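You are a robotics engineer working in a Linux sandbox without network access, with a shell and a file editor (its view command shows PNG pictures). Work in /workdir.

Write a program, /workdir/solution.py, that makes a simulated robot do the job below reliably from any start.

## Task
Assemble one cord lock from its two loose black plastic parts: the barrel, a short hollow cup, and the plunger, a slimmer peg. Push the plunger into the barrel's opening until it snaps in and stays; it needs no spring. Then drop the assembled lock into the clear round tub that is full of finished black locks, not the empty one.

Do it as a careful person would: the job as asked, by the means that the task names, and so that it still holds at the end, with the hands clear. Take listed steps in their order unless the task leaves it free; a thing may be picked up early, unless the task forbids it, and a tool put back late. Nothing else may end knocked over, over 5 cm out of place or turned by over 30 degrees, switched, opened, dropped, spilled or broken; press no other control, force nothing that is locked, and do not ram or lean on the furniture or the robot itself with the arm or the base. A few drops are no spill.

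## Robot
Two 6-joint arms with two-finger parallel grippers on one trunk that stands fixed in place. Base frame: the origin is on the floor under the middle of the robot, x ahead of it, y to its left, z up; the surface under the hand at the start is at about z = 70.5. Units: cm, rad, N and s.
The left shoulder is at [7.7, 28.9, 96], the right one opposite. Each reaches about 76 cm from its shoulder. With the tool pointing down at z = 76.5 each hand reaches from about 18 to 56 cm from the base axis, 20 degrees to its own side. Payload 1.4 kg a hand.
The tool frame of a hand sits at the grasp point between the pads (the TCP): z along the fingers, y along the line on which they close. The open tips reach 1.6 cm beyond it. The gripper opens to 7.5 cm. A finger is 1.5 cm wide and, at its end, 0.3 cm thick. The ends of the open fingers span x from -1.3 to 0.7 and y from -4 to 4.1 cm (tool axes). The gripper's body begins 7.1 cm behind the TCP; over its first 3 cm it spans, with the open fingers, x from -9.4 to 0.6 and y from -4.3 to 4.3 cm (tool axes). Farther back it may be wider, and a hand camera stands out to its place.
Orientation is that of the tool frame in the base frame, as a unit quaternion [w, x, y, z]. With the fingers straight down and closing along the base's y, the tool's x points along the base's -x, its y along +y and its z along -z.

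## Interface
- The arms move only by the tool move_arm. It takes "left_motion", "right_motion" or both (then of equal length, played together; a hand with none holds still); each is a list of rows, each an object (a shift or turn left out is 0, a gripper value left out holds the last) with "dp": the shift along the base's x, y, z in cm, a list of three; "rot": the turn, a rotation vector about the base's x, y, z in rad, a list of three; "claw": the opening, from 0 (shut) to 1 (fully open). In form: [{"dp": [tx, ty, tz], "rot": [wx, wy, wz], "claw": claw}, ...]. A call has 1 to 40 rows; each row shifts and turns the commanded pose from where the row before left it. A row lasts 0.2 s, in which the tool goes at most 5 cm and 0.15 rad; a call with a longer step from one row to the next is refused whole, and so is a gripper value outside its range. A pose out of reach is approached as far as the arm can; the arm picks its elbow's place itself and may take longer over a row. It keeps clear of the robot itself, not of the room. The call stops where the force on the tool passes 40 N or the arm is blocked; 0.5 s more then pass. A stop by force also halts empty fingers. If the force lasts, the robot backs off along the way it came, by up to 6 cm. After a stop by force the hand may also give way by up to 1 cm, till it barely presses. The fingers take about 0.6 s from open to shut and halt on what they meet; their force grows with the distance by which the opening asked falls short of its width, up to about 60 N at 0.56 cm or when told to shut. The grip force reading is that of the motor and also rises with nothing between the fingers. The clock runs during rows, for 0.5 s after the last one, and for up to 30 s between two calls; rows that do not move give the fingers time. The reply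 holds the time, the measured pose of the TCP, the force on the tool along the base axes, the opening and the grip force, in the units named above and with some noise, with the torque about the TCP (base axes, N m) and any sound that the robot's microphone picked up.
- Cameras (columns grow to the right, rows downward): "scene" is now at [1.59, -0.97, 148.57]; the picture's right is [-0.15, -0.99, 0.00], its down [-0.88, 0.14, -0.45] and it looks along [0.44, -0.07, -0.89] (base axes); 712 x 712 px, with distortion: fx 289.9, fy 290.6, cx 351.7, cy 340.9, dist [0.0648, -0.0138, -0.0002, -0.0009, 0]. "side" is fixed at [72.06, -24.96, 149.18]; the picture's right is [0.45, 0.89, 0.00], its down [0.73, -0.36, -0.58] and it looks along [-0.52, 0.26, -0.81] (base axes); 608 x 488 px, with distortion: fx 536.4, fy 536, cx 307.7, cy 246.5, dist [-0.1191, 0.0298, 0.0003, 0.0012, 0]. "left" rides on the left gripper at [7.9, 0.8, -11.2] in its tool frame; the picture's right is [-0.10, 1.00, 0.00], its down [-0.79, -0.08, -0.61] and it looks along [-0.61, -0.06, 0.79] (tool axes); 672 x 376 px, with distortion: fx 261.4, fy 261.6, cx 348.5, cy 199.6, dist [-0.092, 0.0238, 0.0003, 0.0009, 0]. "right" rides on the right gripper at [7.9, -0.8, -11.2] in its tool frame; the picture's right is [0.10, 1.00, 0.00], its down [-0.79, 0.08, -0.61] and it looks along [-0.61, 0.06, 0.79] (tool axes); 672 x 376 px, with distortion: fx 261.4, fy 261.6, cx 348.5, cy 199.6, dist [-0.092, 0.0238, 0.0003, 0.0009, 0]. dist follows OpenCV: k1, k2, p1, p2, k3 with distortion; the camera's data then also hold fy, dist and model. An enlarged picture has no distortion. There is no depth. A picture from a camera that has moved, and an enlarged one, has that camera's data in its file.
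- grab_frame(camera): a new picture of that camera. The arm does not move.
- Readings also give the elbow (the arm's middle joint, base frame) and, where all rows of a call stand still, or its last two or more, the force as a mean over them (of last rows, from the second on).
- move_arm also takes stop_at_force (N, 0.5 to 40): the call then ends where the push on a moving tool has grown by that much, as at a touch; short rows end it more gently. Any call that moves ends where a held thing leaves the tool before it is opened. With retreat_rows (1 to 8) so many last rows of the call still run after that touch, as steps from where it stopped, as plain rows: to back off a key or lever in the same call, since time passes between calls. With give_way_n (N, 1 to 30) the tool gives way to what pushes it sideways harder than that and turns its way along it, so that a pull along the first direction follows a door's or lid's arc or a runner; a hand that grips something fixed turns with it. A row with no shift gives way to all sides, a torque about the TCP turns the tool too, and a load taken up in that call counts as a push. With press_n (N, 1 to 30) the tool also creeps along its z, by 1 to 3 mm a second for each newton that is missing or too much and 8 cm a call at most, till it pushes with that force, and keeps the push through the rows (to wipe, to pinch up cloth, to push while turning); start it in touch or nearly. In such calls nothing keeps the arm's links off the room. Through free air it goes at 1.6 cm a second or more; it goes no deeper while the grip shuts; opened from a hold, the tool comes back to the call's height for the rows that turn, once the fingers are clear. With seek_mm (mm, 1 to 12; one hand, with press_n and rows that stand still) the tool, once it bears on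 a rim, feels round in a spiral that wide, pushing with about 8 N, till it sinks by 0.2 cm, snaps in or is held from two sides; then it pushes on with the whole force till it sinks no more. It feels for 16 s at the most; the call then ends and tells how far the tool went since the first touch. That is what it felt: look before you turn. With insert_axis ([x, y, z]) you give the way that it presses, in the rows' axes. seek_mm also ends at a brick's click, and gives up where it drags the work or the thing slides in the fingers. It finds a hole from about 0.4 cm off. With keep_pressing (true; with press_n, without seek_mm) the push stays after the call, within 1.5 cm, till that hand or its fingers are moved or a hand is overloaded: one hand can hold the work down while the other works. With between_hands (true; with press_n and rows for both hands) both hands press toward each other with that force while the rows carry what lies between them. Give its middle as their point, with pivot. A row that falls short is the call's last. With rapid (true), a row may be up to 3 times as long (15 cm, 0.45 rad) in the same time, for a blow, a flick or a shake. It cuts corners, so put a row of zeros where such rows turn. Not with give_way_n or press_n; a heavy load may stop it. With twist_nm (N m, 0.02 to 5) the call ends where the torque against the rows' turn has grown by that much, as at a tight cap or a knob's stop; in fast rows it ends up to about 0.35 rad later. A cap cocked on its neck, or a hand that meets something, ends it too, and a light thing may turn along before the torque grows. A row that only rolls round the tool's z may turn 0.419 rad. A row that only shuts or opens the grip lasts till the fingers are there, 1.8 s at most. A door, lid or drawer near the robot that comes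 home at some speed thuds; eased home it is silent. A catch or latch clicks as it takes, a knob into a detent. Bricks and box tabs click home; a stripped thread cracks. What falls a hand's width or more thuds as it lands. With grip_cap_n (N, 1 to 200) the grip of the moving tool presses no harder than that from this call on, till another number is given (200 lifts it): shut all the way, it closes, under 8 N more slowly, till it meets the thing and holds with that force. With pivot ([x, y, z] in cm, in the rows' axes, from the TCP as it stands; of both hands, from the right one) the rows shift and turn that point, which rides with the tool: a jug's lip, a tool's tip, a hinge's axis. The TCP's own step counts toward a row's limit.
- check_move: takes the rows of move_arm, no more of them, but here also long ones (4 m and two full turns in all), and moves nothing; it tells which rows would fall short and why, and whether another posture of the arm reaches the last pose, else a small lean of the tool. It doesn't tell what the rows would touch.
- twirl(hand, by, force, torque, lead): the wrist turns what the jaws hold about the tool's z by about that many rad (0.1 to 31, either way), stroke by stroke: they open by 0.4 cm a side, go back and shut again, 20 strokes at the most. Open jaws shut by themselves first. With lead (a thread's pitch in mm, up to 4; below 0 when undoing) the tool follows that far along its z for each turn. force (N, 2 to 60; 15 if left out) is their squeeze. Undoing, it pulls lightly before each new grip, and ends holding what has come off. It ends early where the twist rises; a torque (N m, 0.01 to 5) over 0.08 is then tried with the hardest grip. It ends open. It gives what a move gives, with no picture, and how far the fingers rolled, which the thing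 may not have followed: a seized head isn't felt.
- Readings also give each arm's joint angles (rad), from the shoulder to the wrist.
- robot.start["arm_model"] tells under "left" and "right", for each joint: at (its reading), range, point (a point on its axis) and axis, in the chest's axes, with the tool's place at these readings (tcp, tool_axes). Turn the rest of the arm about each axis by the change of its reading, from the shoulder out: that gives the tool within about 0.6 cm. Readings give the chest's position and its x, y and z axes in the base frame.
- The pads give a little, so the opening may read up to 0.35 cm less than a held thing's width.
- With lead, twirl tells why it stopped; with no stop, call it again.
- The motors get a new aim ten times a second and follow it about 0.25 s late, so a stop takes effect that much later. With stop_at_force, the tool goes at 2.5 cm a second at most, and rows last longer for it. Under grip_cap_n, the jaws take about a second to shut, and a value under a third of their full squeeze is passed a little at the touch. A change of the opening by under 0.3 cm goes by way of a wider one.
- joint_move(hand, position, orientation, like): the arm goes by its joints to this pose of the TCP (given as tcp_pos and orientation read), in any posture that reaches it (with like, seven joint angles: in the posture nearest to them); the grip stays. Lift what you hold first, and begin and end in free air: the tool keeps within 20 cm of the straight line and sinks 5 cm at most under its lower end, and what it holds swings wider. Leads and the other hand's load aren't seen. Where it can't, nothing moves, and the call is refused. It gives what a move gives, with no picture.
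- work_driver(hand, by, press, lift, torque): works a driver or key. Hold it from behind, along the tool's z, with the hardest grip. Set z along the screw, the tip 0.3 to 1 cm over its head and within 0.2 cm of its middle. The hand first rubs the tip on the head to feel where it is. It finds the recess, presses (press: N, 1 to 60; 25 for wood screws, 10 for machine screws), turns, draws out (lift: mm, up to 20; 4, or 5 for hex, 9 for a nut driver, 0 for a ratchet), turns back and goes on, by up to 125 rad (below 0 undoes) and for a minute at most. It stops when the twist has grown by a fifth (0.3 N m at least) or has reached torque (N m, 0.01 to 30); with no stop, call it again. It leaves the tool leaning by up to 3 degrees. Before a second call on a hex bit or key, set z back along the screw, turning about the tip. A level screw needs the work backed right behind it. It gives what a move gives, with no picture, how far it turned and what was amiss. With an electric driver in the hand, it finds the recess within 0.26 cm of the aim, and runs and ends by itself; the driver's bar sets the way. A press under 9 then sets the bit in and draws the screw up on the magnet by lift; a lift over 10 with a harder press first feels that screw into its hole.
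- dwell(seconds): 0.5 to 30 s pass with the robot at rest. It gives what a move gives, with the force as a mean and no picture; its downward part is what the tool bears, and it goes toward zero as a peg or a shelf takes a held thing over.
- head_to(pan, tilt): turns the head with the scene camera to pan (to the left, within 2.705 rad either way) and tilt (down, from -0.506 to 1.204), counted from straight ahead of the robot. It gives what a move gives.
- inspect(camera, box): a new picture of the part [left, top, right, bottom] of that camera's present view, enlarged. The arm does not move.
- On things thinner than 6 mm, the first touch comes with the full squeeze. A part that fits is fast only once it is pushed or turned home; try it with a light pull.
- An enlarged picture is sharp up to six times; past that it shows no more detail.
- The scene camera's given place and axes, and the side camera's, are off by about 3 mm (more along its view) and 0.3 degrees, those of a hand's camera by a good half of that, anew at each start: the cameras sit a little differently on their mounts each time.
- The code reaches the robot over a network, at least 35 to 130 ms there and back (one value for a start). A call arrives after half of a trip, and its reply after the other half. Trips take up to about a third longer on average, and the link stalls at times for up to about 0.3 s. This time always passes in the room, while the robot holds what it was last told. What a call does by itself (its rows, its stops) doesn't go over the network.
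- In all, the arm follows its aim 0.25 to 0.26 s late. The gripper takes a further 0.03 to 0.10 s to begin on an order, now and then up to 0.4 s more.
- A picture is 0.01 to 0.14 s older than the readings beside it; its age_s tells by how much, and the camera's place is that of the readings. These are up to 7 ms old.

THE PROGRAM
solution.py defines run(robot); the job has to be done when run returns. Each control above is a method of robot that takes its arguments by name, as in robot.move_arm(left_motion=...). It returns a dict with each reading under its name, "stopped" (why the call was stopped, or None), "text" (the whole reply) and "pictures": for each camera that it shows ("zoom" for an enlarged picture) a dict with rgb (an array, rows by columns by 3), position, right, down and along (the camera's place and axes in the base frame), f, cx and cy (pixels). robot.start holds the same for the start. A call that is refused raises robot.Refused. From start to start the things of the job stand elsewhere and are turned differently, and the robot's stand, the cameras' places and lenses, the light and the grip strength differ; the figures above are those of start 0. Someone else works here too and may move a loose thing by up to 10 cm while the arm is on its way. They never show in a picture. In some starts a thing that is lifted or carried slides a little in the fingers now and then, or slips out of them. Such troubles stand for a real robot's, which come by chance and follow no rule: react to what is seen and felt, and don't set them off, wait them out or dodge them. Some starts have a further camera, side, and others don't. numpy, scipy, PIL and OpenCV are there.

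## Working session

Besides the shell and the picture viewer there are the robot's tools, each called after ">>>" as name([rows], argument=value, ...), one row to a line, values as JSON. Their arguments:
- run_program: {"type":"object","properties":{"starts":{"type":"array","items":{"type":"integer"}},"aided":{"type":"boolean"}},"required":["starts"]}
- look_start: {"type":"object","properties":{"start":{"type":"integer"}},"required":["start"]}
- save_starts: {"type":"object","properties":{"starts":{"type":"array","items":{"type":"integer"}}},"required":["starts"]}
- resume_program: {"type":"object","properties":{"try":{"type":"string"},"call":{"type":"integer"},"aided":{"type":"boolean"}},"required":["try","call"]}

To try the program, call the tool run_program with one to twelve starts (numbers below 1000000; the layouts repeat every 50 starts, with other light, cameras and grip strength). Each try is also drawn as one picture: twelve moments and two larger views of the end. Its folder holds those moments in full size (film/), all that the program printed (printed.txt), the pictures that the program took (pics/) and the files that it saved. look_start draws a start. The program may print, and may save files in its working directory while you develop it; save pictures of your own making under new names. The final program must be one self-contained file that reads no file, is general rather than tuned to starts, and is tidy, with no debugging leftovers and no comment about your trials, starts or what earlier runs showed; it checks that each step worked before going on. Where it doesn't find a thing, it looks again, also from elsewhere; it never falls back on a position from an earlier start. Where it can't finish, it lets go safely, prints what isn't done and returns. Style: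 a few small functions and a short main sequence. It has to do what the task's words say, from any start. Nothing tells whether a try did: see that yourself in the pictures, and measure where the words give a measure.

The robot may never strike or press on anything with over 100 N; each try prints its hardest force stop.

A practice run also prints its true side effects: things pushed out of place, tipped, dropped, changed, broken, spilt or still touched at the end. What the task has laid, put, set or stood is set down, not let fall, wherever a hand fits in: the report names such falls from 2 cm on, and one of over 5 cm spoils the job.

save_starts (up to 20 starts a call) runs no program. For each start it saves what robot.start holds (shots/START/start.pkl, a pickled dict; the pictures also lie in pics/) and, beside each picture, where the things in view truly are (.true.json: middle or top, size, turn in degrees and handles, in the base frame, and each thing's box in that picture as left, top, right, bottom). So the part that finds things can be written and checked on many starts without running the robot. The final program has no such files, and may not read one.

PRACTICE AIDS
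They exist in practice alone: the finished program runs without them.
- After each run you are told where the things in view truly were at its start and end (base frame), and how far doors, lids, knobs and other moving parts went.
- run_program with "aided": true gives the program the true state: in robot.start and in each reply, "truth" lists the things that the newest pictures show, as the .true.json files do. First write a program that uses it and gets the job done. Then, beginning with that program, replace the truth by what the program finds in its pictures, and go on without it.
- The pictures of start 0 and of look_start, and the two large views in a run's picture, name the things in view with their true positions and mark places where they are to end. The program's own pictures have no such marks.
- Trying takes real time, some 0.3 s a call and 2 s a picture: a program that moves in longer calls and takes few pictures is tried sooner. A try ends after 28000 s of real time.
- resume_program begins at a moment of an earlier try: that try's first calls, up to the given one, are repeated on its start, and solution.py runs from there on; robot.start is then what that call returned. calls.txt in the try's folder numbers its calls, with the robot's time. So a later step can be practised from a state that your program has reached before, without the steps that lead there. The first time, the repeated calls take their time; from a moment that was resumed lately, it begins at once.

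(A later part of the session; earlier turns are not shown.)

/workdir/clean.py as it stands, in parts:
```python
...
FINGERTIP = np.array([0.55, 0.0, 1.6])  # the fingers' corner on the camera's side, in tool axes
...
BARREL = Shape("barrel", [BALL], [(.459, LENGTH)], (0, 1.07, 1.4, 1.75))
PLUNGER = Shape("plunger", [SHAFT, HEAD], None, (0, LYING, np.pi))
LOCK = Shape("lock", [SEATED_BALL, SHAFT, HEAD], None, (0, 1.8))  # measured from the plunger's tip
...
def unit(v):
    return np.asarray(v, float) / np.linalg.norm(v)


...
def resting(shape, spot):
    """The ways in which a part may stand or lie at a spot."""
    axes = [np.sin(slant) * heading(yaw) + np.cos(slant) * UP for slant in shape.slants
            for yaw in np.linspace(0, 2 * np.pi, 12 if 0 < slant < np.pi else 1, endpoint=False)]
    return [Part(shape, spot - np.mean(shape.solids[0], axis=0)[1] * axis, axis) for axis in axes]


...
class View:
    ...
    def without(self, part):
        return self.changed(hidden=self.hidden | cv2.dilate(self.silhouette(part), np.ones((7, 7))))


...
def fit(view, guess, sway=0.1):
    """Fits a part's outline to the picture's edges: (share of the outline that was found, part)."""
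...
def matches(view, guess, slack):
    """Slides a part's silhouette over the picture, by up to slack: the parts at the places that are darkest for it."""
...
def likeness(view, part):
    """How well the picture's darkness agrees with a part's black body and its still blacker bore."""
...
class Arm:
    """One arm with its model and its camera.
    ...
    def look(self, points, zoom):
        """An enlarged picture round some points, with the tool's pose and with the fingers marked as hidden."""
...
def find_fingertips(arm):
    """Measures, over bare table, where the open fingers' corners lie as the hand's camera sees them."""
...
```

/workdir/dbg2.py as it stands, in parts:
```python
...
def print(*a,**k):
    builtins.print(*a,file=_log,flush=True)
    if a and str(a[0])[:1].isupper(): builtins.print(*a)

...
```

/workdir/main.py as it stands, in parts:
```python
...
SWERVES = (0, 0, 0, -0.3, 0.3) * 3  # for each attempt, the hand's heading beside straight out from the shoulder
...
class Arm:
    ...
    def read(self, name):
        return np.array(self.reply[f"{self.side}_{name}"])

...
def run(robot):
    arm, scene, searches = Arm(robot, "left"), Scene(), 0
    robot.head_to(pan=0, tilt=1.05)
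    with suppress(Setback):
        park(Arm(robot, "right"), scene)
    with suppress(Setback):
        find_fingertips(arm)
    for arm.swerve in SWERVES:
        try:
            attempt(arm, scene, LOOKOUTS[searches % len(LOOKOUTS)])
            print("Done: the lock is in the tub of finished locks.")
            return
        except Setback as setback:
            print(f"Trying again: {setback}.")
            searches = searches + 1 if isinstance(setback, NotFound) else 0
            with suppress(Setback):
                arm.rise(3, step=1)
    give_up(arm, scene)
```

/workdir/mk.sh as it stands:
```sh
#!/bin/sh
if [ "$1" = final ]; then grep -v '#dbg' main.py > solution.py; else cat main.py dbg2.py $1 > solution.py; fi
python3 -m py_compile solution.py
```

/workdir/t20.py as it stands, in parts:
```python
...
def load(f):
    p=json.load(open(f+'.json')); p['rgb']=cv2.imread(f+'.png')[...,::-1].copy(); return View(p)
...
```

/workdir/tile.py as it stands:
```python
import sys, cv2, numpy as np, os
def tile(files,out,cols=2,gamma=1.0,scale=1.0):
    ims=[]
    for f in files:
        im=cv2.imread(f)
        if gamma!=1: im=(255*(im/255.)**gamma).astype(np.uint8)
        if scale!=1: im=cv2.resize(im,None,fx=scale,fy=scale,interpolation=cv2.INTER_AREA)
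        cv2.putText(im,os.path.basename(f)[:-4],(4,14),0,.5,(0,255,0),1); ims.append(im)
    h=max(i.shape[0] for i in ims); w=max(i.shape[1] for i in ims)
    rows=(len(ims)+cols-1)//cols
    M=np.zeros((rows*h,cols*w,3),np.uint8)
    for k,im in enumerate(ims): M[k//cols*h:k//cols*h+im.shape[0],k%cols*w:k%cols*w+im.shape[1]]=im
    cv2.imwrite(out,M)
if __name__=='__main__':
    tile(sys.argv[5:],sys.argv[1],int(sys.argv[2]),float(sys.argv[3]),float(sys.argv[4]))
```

>>> run_program(starts=[6001,6051,6014,6064,6020,6070,6025,6075,6125,6175])

```text
start 6001: the program ran to its end; ended at 122 s after 88 calls; force stops 0; side effects: none; picture: runs/062_start6001/film.png
truly, at the start (base frame, cm): lock barrel middle [66.6, 3.7, 71.2], turned 132.0 degrees; tub of cord locks middle [41.3, -19.6, 73.8], turned -46.0 degrees; bag of springs middle [45.4, -45.2, 71.7]
truly, at the end (base frame, cm): lock barrel middle [40.7, -14.9, 75.0], turned 64.0 degrees; tub of cord locks middle [41.3, -19.6, 73.8], turned -46.0 degrees; bag of springs middle [45.4, -45.2, 71.7]; tally count key middle [50.6, -67.7, 72.6], slid to -0.0 (shut 0.0, open 0.2); tally counter middle [52.0, -68.5, 71.5], turned -90.0 degrees
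truly, parts that move: tally count key slides from 0 (shut) to 2 (open) mm: -0 at the start, -0 to -0 on the way, -0 at the end; tally reset key slides from 0 (shut) to 2 (open) mm: -0 at the start, -0 to -0 on the way, -0 at the end; kitchen scale tare button slides from 0 (shut) to 2 (open) mm: -0 at the start, -0 to -0 on the way, -0 at the end; lock spring coils slides from 0 (shut) to 7 (open) mm: 0 at the start, 0 to 0 on the way, 0 at the end
Settle 0.19
Done: the lock is in the tub of finished locks.

start 6051: the program ran to its end; ended at 146 s after 128 calls; force stops 0; side effects: none; picture: runs/062_start6051/film.png
truly, at the start (base frame, cm): lock barrel middle [66.6, 3.7, 71.2], turned 132.0 degrees; tub of cord locks middle [41.3, -19.6, 73.8], turned -46.0 degrees; bag of springs middle [45.4, -45.2, 71.7]
truly, at the end (base frame, cm): lock barrel middle [40.5, -15.8, 75.0], turned 45.0 degrees; tub of cord locks middle [41.3, -19.6, 73.8], turned -46.0 degrees; bag of springs middle [45.4, -45.2, 71.7]; tally count key middle [50.6, -67.7, 72.6], slid to -0.0 (shut 0.0, open 0.2); tally counter middle [52.0, -68.5, 71.5], turned -90.0 degrees
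truly, parts that move: tally count key slides from 0 (shut) to 2 (open) mm: -0 at the start, -0 to -0 on the way, -0 at the end; tally reset key slides from 0 (shut) to 2 (open) mm: -0 at the start, -0 to -0 on the way, -0 at the end; kitchen scale tare button slides from 0 (shut) to 2 (open) mm: -0 at the start, -0 to -0 on the way, -0 at the end; lock spring coils slides from 0 (shut) to 7 (open) mm: 0 at the start, 0 to 0 on the way, 0 at the end
Settle 0.17
Done: the lock is in the tub of finished locks.

start 6014: the program ran to its end; ended at 143 s after 119 calls; force stops 0; side effects: none; picture: runs/062_start6014/film.png
truly, at the start (base frame, cm): lock barrel middle [55.9, 10.3, 71.2], turned -124.0 degrees; tub of cord locks middle [36.8, -11.6, 73.8], turned 121.0 degrees; empty clear tub middle [56.2, -10.5, 73.8], turned -90.0 degrees; bag of springs middle [35.4, -35.2, 71.7]; lock plunger middle [54.5, 5.0, 71.2], turned -90.0 degrees; kitchen scale tare button middle [56.9, -34.0, 72.4], slid to -0.0 (shut 0.0, open 0.2)
truly, at the end (base frame, cm): lock barrel middle [34.6, -8.6, 74.3], turned 66.0 degrees; tub of cord locks middle [36.8, -11.6, 73.8], turned 121.0 degrees; tally count key middle [40.6, -57.7, 72.6], slid to -0.0 (shut 0.0, open 0.2); bag of springs middle [35.4, -35.2, 71.7]; tally counter middle [42.0, -58.5, 71.5], turned -90.0 degrees; press counter reset key middle [63.5, -59.2, 85.5], slid to -0.0 (shut 0.0, open 0.2)
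truly, parts that move: kitchen scale tare button slides from 0 (shut) to 2 (open) mm: -0 at the start, -0 to -0 on the way, -0 at the end; tally count key slides from 0 (shut) to 2 (open) mm: -0 at the start, -0 to -0 on the way, -0 at the end; tally reset key slides from 0 (shut) to 2 (open) mm: -0 at the start, -0 to -0 on the way, -0 at the end; press counter reset key slides from 0 (shut) to 2 (open) mm: -0 at the start, -0 to -0 on the way, -0 at the end; lock spring coils slides from 0 (shut) to 7 (open) mm: 0 at the start, 0 to 0 on the way, 0 at the end
Settle 0.26
Done: the lock is in the tub of finished locks.

start 6064: the program ran to its end; ended at 124 s after 95 calls; force stops 0; side effects: none; picture: runs/062_start6064/film.png
truly, at the start (base frame, cm): lock barrel middle [55.9, 10.3, 71.2], turned -125.0 degrees; tub of cord locks middle [36.8, -11.6, 73.8], turned 121.0 degrees; bag of springs middle [35.4, -35.2, 71.7]; lock plunger middle [54.5, 5.0, 71.2], turned -90.0 degrees; empty clear tub middle [56.2, -10.5, 73.8], turned -90.0 degrees; kitchen scale tare button middle [56.9, -34.0, 72.4], slid to -0.0 (shut 0.0, open 0.2)
truly, at the end (base frame, cm): lock barrel middle [34.3, -8.6, 74.2], turned -71.0 degrees; tub of cord locks middle [36.8, -11.6, 73.8], turned 121.0 degrees; tally count key middle [40.6, -57.7, 72.6], slid to -0.0 (shut 0.0, open 0.2); bag of springs middle [35.4, -35.2, 71.7]; tally counter middle [42.0, -58.5, 71.5], turned -90.0 degrees
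truly, parts that move: kitchen scale tare button slides from 0 (shut) to 2 (open) mm: -0 at the start, -0 to -0 on the way, -0 at the end; tally count key slides from 0 (shut) to 2 (open) mm: -0 at the start, -0 to -0 on the way, -0 at the end; tally reset key slides from 0 (shut) to 2 (open) mm: -0 at the start, -0 to -0 on the way, -0 at the end; press counter reset key slides from 0 (shut) to 2 (open) mm: -0 at the start, -0 to -0 on the way, -0 at the end; lock spring coils slides from 0 (shut) to 7 (open) mm: 0 at the start, 0 to 0 on the way, 0 at the end
Settle 0.19
Done: the lock is in the tub of finished locks.

start 6020: the program ran to its end; ended at 106 s after 66 calls; force stops 0; side effects: none; picture: runs/062_start6020/film.png
truly, at the start (base frame, cm): lock barrel middle [60.2, 8.4, 71.2], turned 85.0 degrees; tub of cord locks middle [39.1, -9.5, 73.8], turned 145.0 degrees; bag of springs middle [40.4, -40.2, 71.7]; empty clear tub middle [61.2, -15.5, 73.8], turned -90.0 degrees; lock plunger middle [59.5, 0.0, 71.2], turned -90.0 degrees
truly, at the end (base frame, cm): lock barrel middle [36.0, -7.4, 74.6], turned 162.0 degrees; tub of cord locks middle [39.1, -9.5, 73.8], turned 145.0 degrees; bag of springs middle [40.4, -40.2, 71.7]; tally count key middle [45.6, -62.7, 72.6], slid to -0.0 (shut 0.0, open 0.2); tally counter middle [47.0, -63.5, 71.5], turned -90.0 degrees
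truly, parts that move: tally count key slides from 0 (shut) to 2 (open) mm: -0 at the start, -0 to -0 on the way, -0 at the end; kitchen scale tare button slides from 0 (shut) to 2 (open) mm: -0 at the start, -0 to -0 on the way, -0 at the end; lock spring coils slides from 0 (shut) to 7 (open) mm: 0 at the start, 0 to 0 on the way, 0 at the end
Settle 0.36
Done: the lock is in the tub of finished locks.

start 6070: the program ran to its end; ended at 207 s after 139 calls; force stops 0; side effects: none; picture: runs/062_start6070/film.png
truly, at the start (base frame, cm): lock barrel middle [60.2, 8.4, 71.2], turned 85.0 degrees; tub of cord locks middle [39.1, -9.5, 73.8], turned 145.0 degrees; bag of springs middle [40.4, -40.2, 71.7]; empty clear tub middle [61.2, -15.5, 73.8], turned -90.0 degrees; lock plunger middle [59.5, 0.0, 71.2], turned -90.0 degrees; kitchen scale tare button middle [61.9, -39.0, 72.4], slid to -0.0 (shut 0.0, open 0.2)
truly, at the end (base frame, cm): lock barrel middle [35.6, -7.5, 73.9], turned -8.0 degrees; tub of cord locks middle [39.1, -9.5, 73.8], turned 145.0 degrees; bag of springs middle [40.4, -40.2, 71.7]; tally count key middle [45.6, -62.7, 72.6], slid to -0.0 (shut 0.0, open 0.2); tally counter middle [47.0, -63.5, 71.5], turned -90.0 degrees
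truly, parts that move: kitchen scale tare button slides from 0 (shut) to 2 (open) mm: -0 at the start, -0 to -0 on the way, -0 at the end; tally count key slides from 0 (shut) to 2 (open) mm: -0 at the start, -0 to -0 on the way, -0 at the end; tally reset key slides from 0 (shut) to 2 (open) mm: -0 at the start, -0 to -0 on the way, -0 at the end; lock spring coils slides from 0 (shut) to 7 (open) mm: 0 at the start, 0 to 0 on the way, 0 at the end
Settle 1.23
Settle 3.19
Settle 1.70
Settle 5.72
Settle 0.20
Done: the lock is in the tub of finished locks.

start 6025: the program ran to its end; ended at 235 s after 118 calls; force stops 0; side effects: none; picture: runs/062_start6025/film.png
truly, at the start (base frame, cm): lock barrel middle [61.2, 9.1, 71.2], turned 29.0 degrees; tub of cord locks middle [38.1, -11.5, 73.8], turned 91.0 degrees; lock plunger middle [59.5, -5.0, 71.2], turned -90.0 degrees
truly, at the end (base frame, cm): lock barrel middle [37.6, -7.5, 73.9], turned -66.0 degrees; tub of cord locks middle [38.1, -11.5, 73.8], turned 91.0 degrees; bag of springs middle [40.4, -45.2, 71.7]; tally count key middle [45.6, -67.7, 72.6], slid to -0.0 (shut 0.0, open 0.2); tally counter middle [47.0, -68.5, 71.5], turned -90.0 degrees
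truly, parts that move: tally count key slides from 0 (shut) to 2 (open) mm: -0 at the start, -0 to -0 on the way, -0 at the end; tally reset key slides from 0 (shut) to 2 (open) mm: -0 at the start, -0 to -0 on the way, -0 at the end; kitchen scale tare button slides from 0 (shut) to 2 (open) mm: -0 at the start, -0 to -0 on the way, -0 at the end; lock spring coils slides from 0 (shut) to 7 (open) mm: 0 at the start, 0 to 0 on the way, 0 at the end
Settle 3.21
Settle 2.69
Settle 1.15
Settle 6.18
Settle 2.17
Settle 7.11
Settle 1.12
Settle 0.48
Done: the lock is in the tub of finished locks.

start 6075: the program ran to its end; ended at 106 s after 67 calls; force stops 0; side effects: none; picture: runs/062_start6075/film.png
truly, at the start (base frame, cm): lock barrel middle [61.2, 9.1, 71.2], turned 29.0 degrees; tub of cord locks middle [38.1, -11.5, 73.8], turned 91.0 degrees; bag of springs middle [40.4, -45.2, 71.7]; empty clear tub middle [61.2, -20.5, 73.8], turned -90.0 degrees; lock plunger middle [59.5, -5.0, 71.2], turned -90.0 degrees; kitchen scale tare button middle [61.9, -44.0, 72.4], slid to -0.0 (shut 0.0, open 0.2)
truly, at the end (base frame, cm): lock barrel middle [35.2, -8.6, 74.2], turned -111.0 degrees; tub of cord locks middle [38.1, -11.5, 73.8], turned 91.0 degrees; bag of springs middle [40.4, -45.2, 71.7]; tally count key middle [45.6, -67.7, 72.6], slid to -0.0 (shut 0.0, open 0.2); tally counter middle [47.0, -68.5, 71.5], turned -90.0 degrees
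truly, parts that move: kitchen scale tare button slides from 0 (shut) to 2 (open) mm: -0 at the start, -0 to -0 on the way, -0 at the end; tally count key slides from 0 (shut) to 2 (open) mm: -0 at the start, -0 to -0 on the way, -0 at the end; tally reset key slides from 0 (shut) to 2 (open) mm: -0 at the start, -0 to -0 on the way, -0 at the end; lock spring coils slides from 0 (shut) to 7 (open) mm: 0 at the start, 0 to 0 on the way, 0 at the end
Settle 0.45
Done: the lock is in the tub of finished locks.

start 6125: the program ran to its end; ended at 157 s after 127 calls; force stops 0; side effects: none; picture: runs/062_start6125/film.png
truly, at the start (base frame, cm): lock barrel middle [61.2, 9.1, 71.2], turned 29.0 degrees; tub of cord locks middle [38.1, -11.5, 73.8], turned 91.0 degrees; empty clear tub middle [61.2, -20.5, 73.8], turned -90.0 degrees; lock plunger middle [59.5, -5.0, 71.2], turned -90.0 degrees; bag of springs middle [40.4, -45.2, 71.7]
truly, at the end (base frame, cm): lock barrel middle [37.5, -7.8, 74.1], turned -11.0 degrees; tub of cord locks middle [38.1, -11.5, 73.8], turned 91.0 degrees; bag of springs middle [40.4, -45.2, 71.7]; tally count key middle [45.6, -67.7, 72.6], slid to -0.0 (shut 0.0, open 0.2); tally counter middle [47.0, -68.5, 71.5], turned -90.0 degrees
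truly, parts that move: tally count key slides from 0 (shut) to 2 (open) mm: -0 at the start, -0 to -0 on the way, -0 at the end; tally reset key slides from 0 (shut) to 2 (open) mm: -0 at the start, -0 to -0 on the way, -0 at the end; kitchen scale tare button slides from 0 (shut) to 2 (open) mm: -0 at the start, -0 to -0 on the way, -0 at the end; lock spring coils slides from 0 (shut) to 7 (open) mm: 0 at the start, 0 to 0 on the way, 0 at the end
Settle 0.36
Done: the lock is in the tub of finished locks.

start 6175: the program ran to its end; ended at 126 s after 76 calls; force stops 0; side effects: none; picture: runs/062_start6175/film.png
truly, at the start (base frame, cm): lock barrel middle [61.2, 9.1, 71.2], turned 29.0 degrees; tub of cord locks middle [38.1, -11.5, 73.8], turned 91.0 degrees; empty clear tub middle [61.2, -20.5, 73.8], turned -90.0 degrees; lock plunger middle [59.5, -5.0, 71.2], turned -90.0 degrees; bag of springs middle [40.4, -45.2, 71.7]
truly, at the end (base frame, cm): lock barrel middle [37.8, -7.4, 74.0], turned 45.0 degrees; tub of cord locks middle [38.1, -11.5, 73.8], turned 91.0 degrees; bag of springs middle [40.4, -45.2, 71.7]; tally count key middle [45.6, -67.7, 72.6], slid to -0.0 (shut 0.0, open 0.2); tally counter middle [47.0, -68.5, 71.5], turned -90.0 degrees
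truly, parts that move: tally count key slides from 0 (shut) to 2 (open) mm: -0 at the start, -0 to -0 on the way, -0 at the end; tally reset key slides from 0 (shut) to 2 (open) mm: -0 at the start, -0 to -0 on the way, -0 at the end; kitchen scale tare button slides from 0 (shut) to 2 (open) mm: -0 at the start, -0 to -0 on the way, -0 at the end; lock spring coils slides from 0 (shut) to 7 (open) mm: 0 at the start, 0 to 0 on the way, 0 at the end
Settle 1.91
Settle 0.23
Done: the lock is in the tub of finished locks.
```

```bash
cd /workdir && grep -h "^spot\|barrel \[" runs/062_start6014/log.txt runs/062_start6064/log.txt | cut -c1-70 | awk 'NR<4' ; python3 - <<'E'
s=open('main.py').read()
def rep(a,b):
    global s
    assert s.count(a)==1,(a,s.count(a))
    s=s.replace(a,b)
rep('''    for arm.swerve in SWERVES:
        try:
''','''    for swerve in SWERVES:
        arm.swerve = swerve
        try:
''')
rep("        except Setback as setback:\n","        except (Setback, robot.Refused) as setback:\n")
open('main.py','w').write(s)
E
./mk.sh final && python3 - <<'E'
import ast,collections,re
src=open('/workdir/solution.py').read(); t=ast.parse(src)
words=collections.Counter(re.findall(r'\w+',src))
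defs=[n.name for n in ast.walk(t) if isinstance(n,(ast.FunctionDef,ast.ClassDef))]+[x.id for n in t.body if isinstance(n,ast.Assign) for x in ast.walk(n.targets[0]) if isinstance(x,ast.Name)]
print('once:',[d for d in defs if words[d]<2])
for f in ast.walk(t):
    if isinstance(f,ast.FunctionDef):
        st={n.id for n in ast.walk(f) if isinstance(n,ast.Name) and isinstance(n.ctx,ast.Store)}|{a.arg for a in f.args.args}
        ld={n.id for n in ast.walk(f) if isinstance(n,ast.Name) and isinstance(n.ctx,ast.Load)}
        if st-ld-{'_','self'}: print(f.name,st-ld)
L=sorted(((f.end_lineno-f.lineno+1,f.name) for f in ast.walk(t) if isinstance(f,ast.FunctionDef)),reverse=True); print(L[:6],len(L))
E
awk 'length>120{print FILENAME": "FNR": "length}' solution.py; wc -l solution.py; grep -n "dbg\|CALLS\|open(\|print(" solution.py; tail -c 300 solution.py | cat -A | tail -4; cp solution.py final_candidate.py
cat > solution.py <<'E'
def run(robot):
    try: robot.move_arm(left_motion=[{"dp":[50,0,0]}])
    except (KeyError, robot.Refused) as e: print(f"caught: {e}")
E
```

```text
spot [54.    4.5  71.25] core -1.35 flank -0.54 around -0.02
spot [55.2   9.6  71.25] core -1.60 flank -1.24 around -0.49
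 m10 0.96 barrel [57.37  9.52 71.02] [-0.7  1.  57.3] score 1.073 marg
once: ['run']
[(24, 'assemble'), (23, 'line_up'), (22, 'grip'), (21, 'move'), (20, 'misfit'), (19, 'run')] 92
966 solution.py
945:    print("Not done:", "the lock is not known to be in the tub." if arm.locked else "no lock is assembled.")
959:            print("Done: the lock is in the tub of finished locks.")
962:            print(f"Trying again: {setback}.")
            searches = searches + 1 if isinstance(setback, NotFound) else 0$
            with suppress(Setback):$
                arm.rise(3, step=1)$
    give_up(arm, scene)$
```

>>> run_program(starts=[0], aided=true)

```text
start 0: the program ran to its end; ended at 0 s after 1 calls; force stops 0; side effects: none; picture: runs/063_start0/film.png
truly, at the start (base frame, cm): lock barrel middle [37.7, 8.3, 71.2], turned -54.0 degrees; tub of cord locks middle [35.5, -17.6, 73.8], turned -137.0 degrees; lock plunger middle [54.5, 0.0, 71.2], turned -90.0 degrees; empty clear tub middle [56.2, -15.5, 73.8], turned -90.0 degrees; bag of springs middle [35.4, -40.2, 71.7]
truly, at the end (base frame, cm): lock barrel middle [37.7, 8.3, 71.2], turned -54.0 degrees; tub of cord locks middle [35.5, -17.6, 73.8], turned -137.0 degrees; lock plunger middle [54.5, 0.0, 71.2], turned -90.0 degrees; empty clear tub middle [56.2, -15.5, 73.8], turned -90.0 degrees; bag of springs middle [35.4, -40.2, 71.7]
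caught: row 1 steps farther than a row can; nothing moved
```

```bash
cd /workdir && ./mk.sh final && cmp solution.py final_candidate.py && md5sum solution.py
```

```text
9fd41f5d3f5485b39975f45e85885bb5  solution.py
```

>>> run_program(starts=[40,41,42,43,44,45,46,47,48,49])

```text
start 40: the program ran to its end; ended at 109 s after 75 calls; force stops 0; side effects: none; picture: runs/064_start40/film.png
truly, at the start (base frame, cm): lock barrel middle [42.1, 7.5, 71.2], turned 147.0 degrees; tub of cord locks middle [40.9, -10.2, 73.8], turned 127.0 degrees; bag of springs middle [45.4, -40.2, 71.7]; lock plunger middle [64.5, 0.0, 71.2], turned -90.0 degrees
truly, at the end (base frame, cm): lock barrel middle [40.2, -10.5, 75.3], turned 68.0 degrees; tub of cord locks middle [40.9, -10.2, 73.8], turned 127.0 degrees; bag of springs middle [45.4, -40.2, 71.7]; tally count key middle [50.6, -62.7, 72.6], slid to -0.0 (shut 0.0, open 0.2); tally counter middle [52.0, -63.5, 71.5], turned -90.0 degrees
truly, parts that move: tally count key slides from 0 (shut) to 2 (open) mm: -0 at the start, -0 to -0 on the way, -0 at the end; tally reset key slides from 0 (shut) to 2 (open) mm: -0 at the start, -0 to -0 on the way, -0 at the end; kitchen scale tare button slides from 0 (shut) to 2 (open) mm: -0 at the start, -0 to -0 on the way, -0 at the end; lock spring coils slides from 0 (shut) to 7 (open) mm: 0 at the start, 0 to 0 on the way, 0 at the end
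Done: the lock is in the tub of finished locks.

start 41: the program ran to its end; ended at 125 s after 97 calls; force stops 0; side effects: none; picture: runs/064_start41/film.png
truly, at the start (base frame, cm): lock barrel middle [49.1, 2.9, 71.2], turned -133.0 degrees; tub of cord locks middle [39.6, -7.4, 73.8], turned -82.0 degrees; empty clear tub middle [56.2, -15.5, 73.8], turned -90.0 degrees; bag of springs middle [35.4, -40.2, 71.7]; lock plunger middle [54.5, 0.0, 71.2], turned -90.0 degrees; kitchen scale tare button middle [56.9, -39.0, 72.4], slid to -0.0 (shut 0.0, open 0.2); kitchen scale middle [65.5, -33.5, 71.4], turned -90.0 degrees
truly, at the end (base frame, cm): lock barrel middle [38.9, -6.4, 75.4], turned 142.0 degrees; tub of cord locks middle [39.6, -7.4, 73.8], turned -82.0 degrees; bag of springs middle [35.4, -40.2, 71.7]; tally count key middle [40.6, -62.7, 72.6], slid to -0.0 (shut 0.0, open 0.2); tally counter middle [42.0, -63.5, 71.5], turned -90.0 degrees
truly, parts that move: kitchen scale tare button slides from 0 (shut) to 2 (open) mm: -0 at the start, -0 to -0 on the way, -0 at the end; tally count key slides from 0 (shut) to 2 (open) mm: -0 at the start, -0 to -0 on the way, -0 at the end; tally reset key slides from 0 (shut) to 2 (open) mm: -0 at the start, -0 to -0 on the way, -0 at the end; lock spring coils slides from 0 (shut) to 7 (open) mm: 0 at the start, 0 to 0 on the way, 0 at the end
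Done: the lock is in the tub of finished locks.

start 42: the program ran to its end; ended at 100 s after 64 calls; force stops 0; side effects: none; picture: runs/064_start42/film.png
truly, at the start (base frame, cm): lock barrel middle [40.3, 13.8, 71.2], turned 68.0 degrees; tub of cord locks middle [41.1, -11.7, 73.8], turned 42.0 degrees; bag of springs middle [45.4, -40.2, 71.7]; empty clear tub middle [66.2, -15.5, 73.8], turned -90.0 degrees; lock plunger middle [64.5, 0.0, 71.2], turned -90.0 degrees
truly, at the end (base frame, cm): lock barrel middle [40.4, -7.1, 73.7], turned -24.0 degrees; tub of cord locks middle [41.1, -11.7, 73.8], turned 42.0 degrees; bag of springs middle [45.4, -40.2, 71.7]; tally count key middle [50.6, -62.7, 72.6], slid to -0.0 (shut 0.0, open 0.2); tally counter middle [52.0, -63.5, 71.5], turned -90.0 degrees
truly, parts that move: tally count key slides from 0 (shut) to 2 (open) mm: -0 at the start, -0 to -0 on the way, -0 at the end; tally reset key slides from 0 (shut) to 2 (open) mm: -0 at the start, -0 to -0 on the way, -0 at the end; kitchen scale tare button slides from 0 (shut) to 2 (open) mm: -0 at the start, -0 to -0 on the way, -0 at the end; lock spring coils slides from 0 (shut) to 7 (open) mm: 0 at the start, 0 to 0 on the way, 0 at the end
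Done: the lock is in the tub of finished locks.

start 43: the program ran to its end; ended at 289 s after 169 calls; force stops 0; side effects: none; picture: runs/064_start43/film.png
truly, at the start (base frame, cm): lock barrel middle [55.9, 1.9, 71.2], turned 12.0 degrees; tub of cord locks middle [38.0, -14.3, 73.8], turned -4.0 degrees; bag of springs middle [40.4, -40.2, 71.7]; empty clear tub middle [61.2, -15.5, 73.8], turned -90.0 degrees; kitchen scale tare button middle [61.9, -39.0, 72.4], slid to -0.0 (shut 0.0, open 0.2); lock plunger middle [59.5, 0.0, 71.2], turned -90.0 degrees
truly, at the end (base frame, cm): lock barrel middle [35.5, -10.0, 75.1], turned -56.0 degrees; tub of cord locks middle [38.0, -14.3, 73.8], turned -4.0 degrees; bag of springs middle [40.4, -40.2, 71.7]; tally count key middle [45.6, -62.7, 72.6], slid to -0.0 (shut 0.0, open 0.2); tally counter middle [47.0, -63.5, 71.5], turned -90.0 degrees
truly, parts that move: kitchen scale tare button slides from 0 (shut) to 2 (open) mm: -0 at the start, -0 to -0 on the way, -0 at the end; tally count key slides from 0 (shut) to 2 (open) mm: -0 at the start, -0 to -0 on the way, -0 at the end; tally reset key slides from 0 (shut) to 2 (open) mm: -0 at the start, -0 to -0 on the way, -0 at the end; lock spring coils slides from 0 (shut) to 7 (open) mm: 0 at the start, 0 to 0 on the way, 0 at the end
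Trying again: no plunger is to be seen within reach.
Trying again: no plunger is to be seen within reach.
Trying again: no plunger is to be seen within reach.
Trying again: the part has gone from under the fingers.
Trying again: no plunger is to be seen within reach.
Trying again: no plunger is to be seen within reach.
Trying again: no plunger is to be seen within reach.
Done: the lock is in the tub of finished locks.

start 44: the program ran to its end; ended at 155 s after 121 calls; force stops 0; side effects: none; picture: runs/064_start44/film.png
truly, at the start (base frame, cm): lock barrel middle [43.9, 16.3, 71.2], turned 158.0 degrees; tub of cord locks middle [45.0, -5.1, 73.8], turned 87.0 degrees; bag of springs middle [40.4, -35.2, 71.7]; empty clear tub middle [61.2, -10.5, 73.8], turned -90.0 degrees; lock plunger middle [59.5, 5.0, 71.2], turned -90.0 degrees
truly, at the end (base frame, cm): lock barrel middle [41.9, -2.4, 74.2], turned 62.0 degrees; tub of cord locks middle [45.0, -5.1, 73.8], turned 87.0 degrees; tally count key middle [45.6, -57.7, 72.6], slid to -0.0 (shut 0.0, open 0.2); bag of springs middle [40.4, -35.2, 71.7]; tally counter middle [47.0, -58.5, 71.5], turned -90.0 degrees
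truly, parts that move: tally count key slides from 0 (shut) to 2 (open) mm: -0 at the start, -0 to -0 on the way, -0 at the end; tally reset key slides from 0 (shut) to 2 (open) mm: -0 at the start, -0 to -0 on the way, -0 at the end; kitchen scale tare button slides from 0 (shut) to 2 (open) mm: -0 at the start, -0 to -0 on the way, -0 at the end; lock spring coils slides from 0 (shut) to 7 (open) mm: 0 at the start, 0 to 0 on the way, 0 at the end
Done: the lock is in the tub of finished locks.

start 45: the program ran to its end; ended at 131 s after 113 calls; force stops 0; side effects: none; picture: runs/064_start45/film.png
truly, at the start (base frame, cm): lock barrel middle [40.4, 17.2, 71.2], turned 124.0 degrees; tub of cord locks middle [42.1, -6.2, 73.8], turned 13.0 degrees; bag of springs middle [40.4, -35.2, 71.7]; empty clear tub middle [61.2, -10.5, 73.8], turned -90.0 degrees; lock plunger middle [59.5, 5.0, 71.2], turned -90.0 degrees
truly, at the end (base frame, cm): lock barrel middle [44.0, -2.6, 74.2], turned -53.0 degrees; tub of cord locks middle [42.1, -6.2, 73.8], turned 13.0 degrees; tally count key middle [45.6, -57.7, 72.6], slid to -0.0 (shut 0.0, open 0.2); bag of springs middle [40.4, -35.2, 71.7]; tally counter middle [47.0, -58.5, 71.5], turned -90.0 degrees
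truly, parts that move: tally count key slides from 0 (shut) to 2 (open) mm: -0 at the start, -0 to -0 on the way, -0 at the end; tally reset key slides from 0 (shut) to 2 (open) mm: -0 at the start, -0 to -0 on the way, -0 at the end; lock spring coils slides from 0 (shut) to 7 (open) mm: 0 at the start, 0 to 0 on the way, 0 at the end; kitchen scale tare button slides from 0 (shut) to 2 (open) mm: -0 at the start, -0 to -0 on the way, -0 at the end
Done: the lock is in the tub of finished locks.

start 46: the program ran to its end; ended at 216 s after 86 calls; force stops 0; side effects: none; picture: runs/064_start46/film.png
truly, at the start (base frame, cm): lock barrel middle [61.5, 14.8, 71.2], turned -138.0 degrees; tub of cord locks middle [34.2, -15.7, 73.8], turned 91.0 degrees; empty clear tub middle [61.2, -15.5, 73.8], turned -90.0 degrees; bag of springs middle [40.4, -40.2, 71.7]; lock plunger middle [59.5, 0.0, 71.2], turned -90.0 degrees
truly, at the end (base frame, cm): lock barrel middle [33.9, -11.3, 74.1], turned 141.0 degrees; tub of cord locks middle [34.2, -15.7, 73.8], turned 91.0 degrees; bag of springs middle [40.4, -40.2, 71.7]; tally count key middle [45.6, -62.7, 72.6], slid to -0.0 (shut 0.0, open 0.2); tally counter middle [47.0, -63.5, 71.5], turned -90.0 degrees
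truly, parts that move: tally count key slides from 0 (shut) to 2 (open) mm: -0 at the start, -0 to -0 on the way, -0 at the end; tally reset key slides from 0 (shut) to 2 (open) mm: -0 at the start, -0 to -0 on the way, -0 at the end; kitchen scale tare button slides from 0 (shut) to 2 (open) mm: -0 at the start, -0 to -0 on the way, -0 at the end; lock spring coils slides from 0 (shut) to 7 (open) mm: 0 at the start, 0 to 0 on the way, 0 at the end
Done: the lock is in the tub of finished locks.

start 47: the program ran to its end; ended at 122 s after 102 calls; force stops 0; side effects: none; picture: runs/064_start47/film.png
truly, at the start (base frame, cm): lock barrel middle [57.3, 7.7, 71.2], turned -132.0 degrees; tub of cord locks middle [35.4, -11.4, 73.8], turned 5.0 degrees; empty clear tub middle [56.2, -15.5, 73.8], turned -90.0 degrees; bag of springs middle [35.4, -40.2, 71.7]; lock plunger middle [54.5, 0.0, 71.2], turned -90.0 degrees; kitchen scale tare button middle [56.9, -39.0, 72.4], slid to -0.0 (shut 0.0, open 0.2)
truly, at the end (base frame, cm): lock barrel middle [31.7, -13.3, 75.1], turned 151.0 degrees; tub of cord locks middle [35.4, -11.4, 73.8], turned 5.0 degrees; bag of springs middle [35.4, -40.2, 71.7]; tally count key middle [40.6, -62.7, 72.6], slid to -0.0 (shut 0.0, open 0.2); tally counter middle [42.0, -63.5, 71.5], turned -90.0 degrees; lock plunger middle [31.3, -13.7, 74.5], turned 113.0 degrees
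truly, parts that move: kitchen scale tare button slides from 0 (shut) to 2 (open) mm: -0 at the start, -0 to -0 on the way, -0 at the end; tally count key slides from 0 (shut) to 2 (open) mm: -0 at the start, -0 to -0 on the way, -0 at the end; tally reset key slides from 0 (shut) to 2 (open) mm: -0 at the start, -0 to -0 on the way, -0 at the end; lock spring coils slides from 0 (shut) to 7 (open) mm: 0 at the start, 0 to 0 on the way, 0 at the end
Done: the lock is in the tub of finished locks.

start 48: the program ran to its end; ended at 136 s after 100 calls; force stops 0; side effects: none; picture: runs/064_start48/film.png
truly, at the start (base frame, cm): lock barrel middle [57.4, 20.8, 71.2], turned -127.0 degrees; tub of cord locks middle [47.7, -14.9, 73.8], turned 1.0 degrees
truly, at the end (base frame, cm): lock barrel middle [44.5, -12.7, 75.1], turned 138.0 degrees; tub of cord locks middle [47.7, -14.9, 73.8], turned 1.0 degrees; bag of springs middle [45.4, -40.2, 71.7]; tally count key middle [50.6, -62.7, 72.6], slid to -0.0 (shut 0.0, open 0.2); tally counter middle [52.0, -63.5, 71.5], turned -90.0 degrees
truly, parts that move: tally count key slides from 0 (shut) to 2 (open) mm: -0 at the start, -0 to -0 on the way, -0 at the end; kitchen scale tare button slides from 0 (shut) to 2 (open) mm: -0 at the start, -0 to -0 on the way, -0 at the end; lock spring coils slides from 0 (shut) to 7 (open) mm: 0 at the start, 0 to 0 on the way, 0 at the end
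Done: the lock is in the tub of finished locks.

start 49: the program ran to its end; ended at 111 s after 82 calls; force stops 0; side effects: none; picture: runs/064_start49/film.png
truly, at the start (base frame, cm): lock barrel middle [42.5, 10.3, 71.2], turned -118.0 degrees; tub of cord locks middle [45.1, -10.0, 73.8], turned 98.0 degrees; empty clear tub middle [61.2, -15.5, 73.8], turned -90.0 degrees; lock plunger middle [59.5, 0.0, 71.2], turned -90.0 degrees; bag of springs middle [40.4, -40.2, 71.7]
truly, at the end (base frame, cm): lock barrel middle [44.3, -6.3, 74.1], turned -115.0 degrees; tub of cord locks middle [45.1, -10.0, 73.8], turned 98.0 degrees; bag of springs middle [40.4, -40.2, 71.7]; tally count key middle [45.6, -62.7, 72.6], slid to -0.0 (shut 0.0, open 0.2); tally counter middle [47.0, -63.5, 71.5], turned -90.0 degrees
truly, parts that move: lock spring coils slides from 0 (shut) to 7 (open) mm: 0 at the start, 0 to 0 on the way, 0 at the end; tally count key slides from 0 (shut) to 2 (open) mm: -0 at the start, -0 to -0 on the way, -0 at the end; kitchen scale tare button slides from 0 (shut) to 2 (open) mm: -0 at the start, -0 to -0 on the way, -0 at the end
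Done: the lock is in the tub of finished locks.
```

```bash
cd /workdir && python3 - <<'E'
import glob,json,cv2,numpy as np
ims=[]
for s in range(40,50):
    z=[f[:-5] for f in sorted(glob.glob(f'runs/064_start{s}/pics/*zoom.json')) if json.load(open(f))['position'][2]<140]
    im=cv2.imread(z[-2]+'.png'); im=(255*(im/255.)**.6).astype(np.uint8)[:,200:470].copy()
    cv2.putText(im,str(s),(4,18),0,.6,(0,160,0),2); ims.append(im)
cv2.imwrite('/tmp/a.png',np.vstack([np.hstack(ims[:5]),np.hstack(ims[5:])]))
from tile import tile
z=[f[:-5]+'.png' for f in sorted(glob.glob('runs/064_start43/pics/*zoom.json')) if json.load(open(f))['position'][2]<140]
print(len(z)); tile(z[1:21],'/tmp/b.png',4,0.7,0.5)
E
```

```text
36
```

View /tmp/a.png

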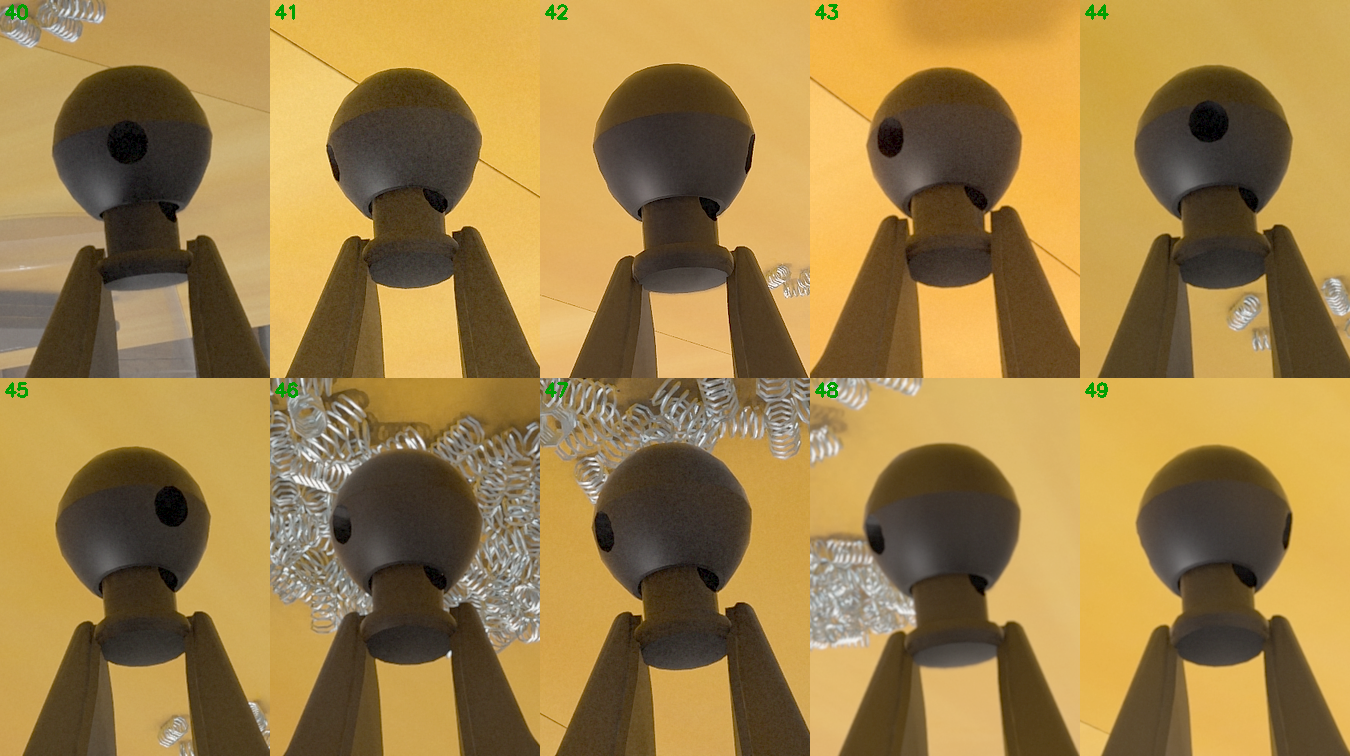

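View /tmp/b.png

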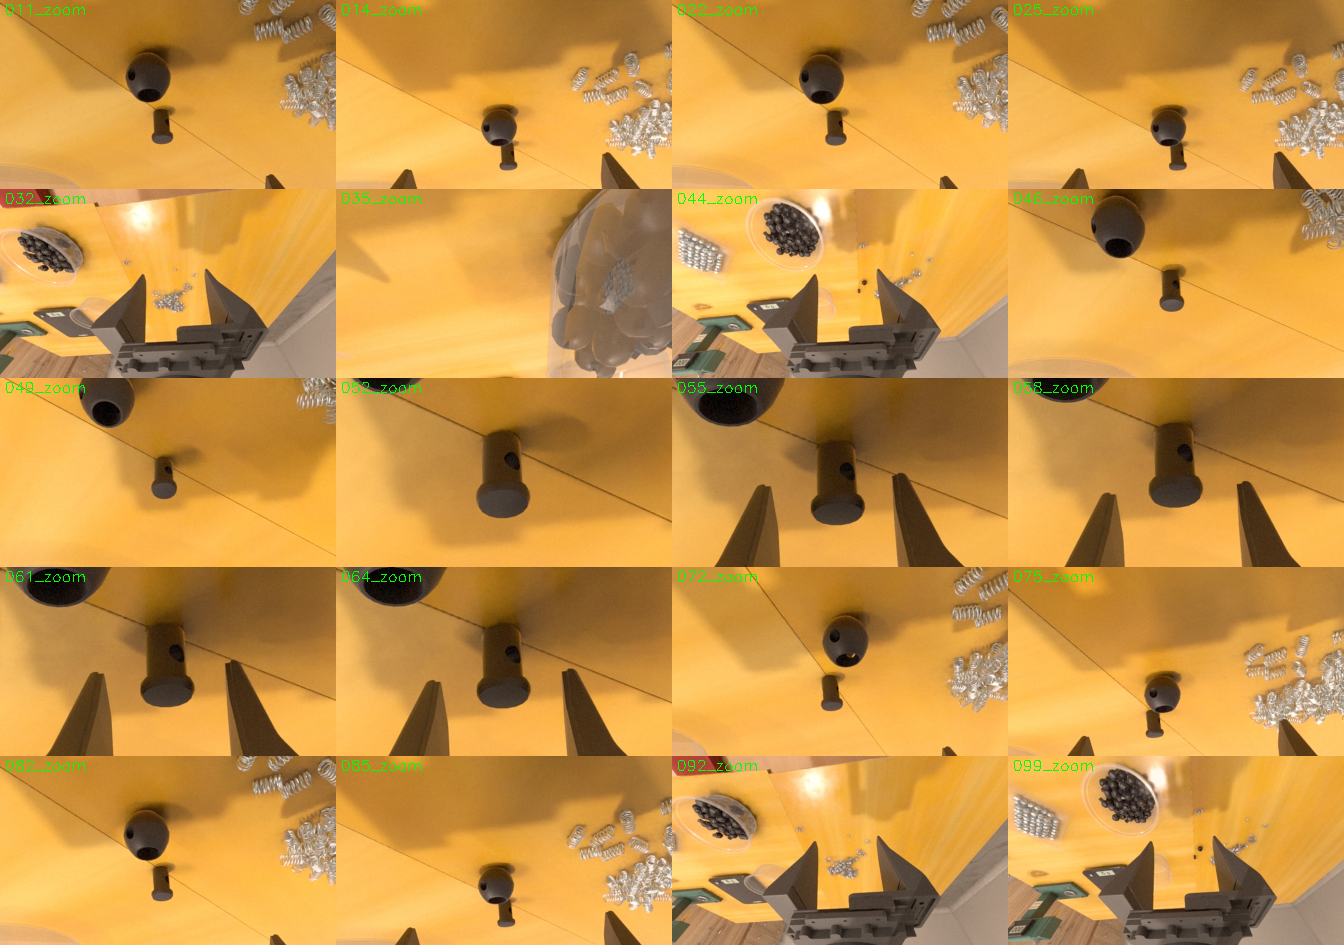

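```bash
cd /workdir && cp solution.py clean.py && cp solution.py final_v1.py && cat > t22.py <<'E'
import pickle,glob,json,cv2,numpy as np,clean
from clean import *
np.set_printoptions(precision=2,suppress=True)
D='runs/064_start43/pics/'
class R:
    def inspect(s,**k):
        p=json.load(open(D+'%03d_zoom.json'%s.n)); p['rgb']=cv2.imread(D+'%03d_zoom.png'%s.n)[...,::-1].copy(); return {'pictures':{'zoom':p}}
r=R(); r.start=pickle.load(open('shots/0/start.pkl','rb'))
arm=Arm(r,'left'); arm.move=lambda *a,**k:None
r.n=5; find_fingertips(arm); print(arm.tip-FINGERTIP)
def show(view,guesses,slack):
    out=[]
    for g in guesses:
        for st in matches(view,g,slack):
            sh,p=fit(view,st); out.append((likeness(view,p),sh,p))
    out.sort(key=lambda o:-o[0])
    for l,sh,p in out[:1]+[o for o in out if o[2].shape is PLUNGER][:1]: print(r.n,p.shape.name,'like %.2f share %.2f'%(l,sh),p.foot,p.axis)
    return out[0][2]
r.n=46; v=arm.look(np.array([59.5,0,71.]),3)
part=show(v,resting(PLUNGER,np.array([59.5,0,71.2])),3.5)
r.start['left_gripper_width']=2.47
for r.n in (49,52,55,58,61,64):
    v=arm.look(part.foot,5.5); part=show(v,[part],3.5 if r.n==49 else 1.2)
r.start['left_gripper_width']=7.5
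for r.n,spot in ((11,[59.2,0,71.2]),(14,[55.7,1.9,71.2]),(22,[59.2,0,71.2]),(72,[59.2,0,71.2]),(82,[59.2,0,71.2])):
    v=arm.look(part.foot,3); G=[g for s in (BARREL,PLUNGER,LOCK) for g in resting(s,np.array(spot))]
    G+=[g._replace(foot=g.foot+2.5*unit(g.foot-v.eye)) for g in G]
    p=show(v,G,3.5); print(' without:'); show(v.without(p),G,3.5)
E
time python3 t22.py
```

```text
[ 0.24 -0.03  0.03]
46 plunger like 0.92 share 0.97 [59.95 -1.16 71.25] [-0.03  0.    1.  ]
46 plunger like 0.92 share 0.97 [59.95 -1.16 71.25] [-0.03  0.    1.  ]
49 plunger like 0.89 share 0.87 [59.99 -1.53 70.98] [-0.05  0.01  1.  ]
49 plunger like 0.89 share 0.87 [59.99 -1.53 70.98] [-0.05  0.01  1.  ]
52 plunger like 0.90 share 0.76 [59.81 -1.37 71.06] [-0.06  0.04  1.  ]
52 plunger like 0.90 share 0.76 [59.81 -1.37 71.06] [-0.06  0.04  1.  ]
55 plunger like 0.86 share 0.73 [59.81 -1.42 71.28] [-0.07  0.04  1.  ]
55 plunger like 0.86 share 0.73 [59.81 -1.42 71.28] [-0.07  0.04  1.  ]
58 plunger like 0.88 share 0.76 [59.73 -1.32 71.08] [-0.07  0.04  1.  ]
58 plunger like 0.88 share 0.76 [59.73 -1.32 71.08] [-0.07  0.04  1.  ]
61 plunger like 0.86 share 0.75 [59.72 -1.3  71.1 ] [-0.07  0.04  1.  ]
61 plunger like 0.86 share 0.75 [59.72 -1.3  71.1 ] [-0.07  0.04  1.  ]
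64 plunger like 0.87 share 0.69 [59.71 -1.31 71.13] [-0.07  0.04  1.  ]
64 plunger like 0.87 share 0.69 [59.71 -1.31 71.13] [-0.07  0.04  1.  ]
11 barrel like 0.84 share 0.99 [56.32  0.59 71.22] [-0.04  0.02  1.  ]
11 plunger like 0.79 share 0.85 [60.2  -1.49 71.9 ] [ 0.85 -0.52  0.1 ]
 without:
11 plunger like 0.94 share 0.99 [60.02 -1.36 71.45] [-0.02  0.01  1.  ]
11 plunger like 0.94 share 0.99 [60.02 -1.36 71.45] [-0.02  0.01  1.  ]
14 barrel like 0.81 share 1.00 [56.21  0.71 71.59] [-0.02  0.01  1.  ]
14 plunger like 0.64 share 0.60 [54.77  1.07 72.57] [0.99 0.07 0.11]
 without:
14 plunger like 0.88 share 0.67 [57.96  0.05 73.97] [ 0.    0.01 -1.  ]
14 plunger like 0.88 share 0.67 [57.96  0.05 73.97] [ 0.    0.01 -1.  ]
22 barrel like 0.84 share 0.98 [56.29  0.58 71.19] [-0.04  0.03  1.  ]
22 plunger like 0.78 share 0.85 [60.21 -1.53 71.86] [ 0.85 -0.52  0.1 ]
 without:
22 plunger like 0.94 share 1.00 [60.   -1.37 71.41] [-0.02  0.01  1.  ]
22 plunger like 0.94 share 1.00 [60.   -1.37 71.41] [-0.02  0.01  1.  ]
72 barrel like 0.82 share 0.83 [57.18  0.49 70.79] [ 0.01 -0.01  1.  ]
72 plunger like 0.81 share 0.82 [60.28 -1.31 71.9 ] [ 0.94 -0.31  0.1 ]
 without:
72 plunger like 0.95 share 0.99 [60.03 -1.25 71.45] [-0.02  0.02  1.  ]
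72 plunger like 0.95 share 0.99 [60.03 -1.25 71.45] [-0.02  0.02  1.  ]
82 barrel like 0.84 share 0.99 [56.27  0.58 71.25] [-0.04  0.03  1.  ]
82 plunger like 0.75 share 0.85 [60.11 -1.48 71.96] [ 0.84 -0.53  0.1 ]
 without:
82 plunger like 0.94 share 1.00 [59.99 -1.39 71.46] [-0.02  0.01  1.  ]
82 plunger like 0.94 share 1.00 [59.99 -1.39 71.46] [-0.02  0.01  1.  ]
real	0m46.997s
user	0m45.778s
sys	0m1.324s
```

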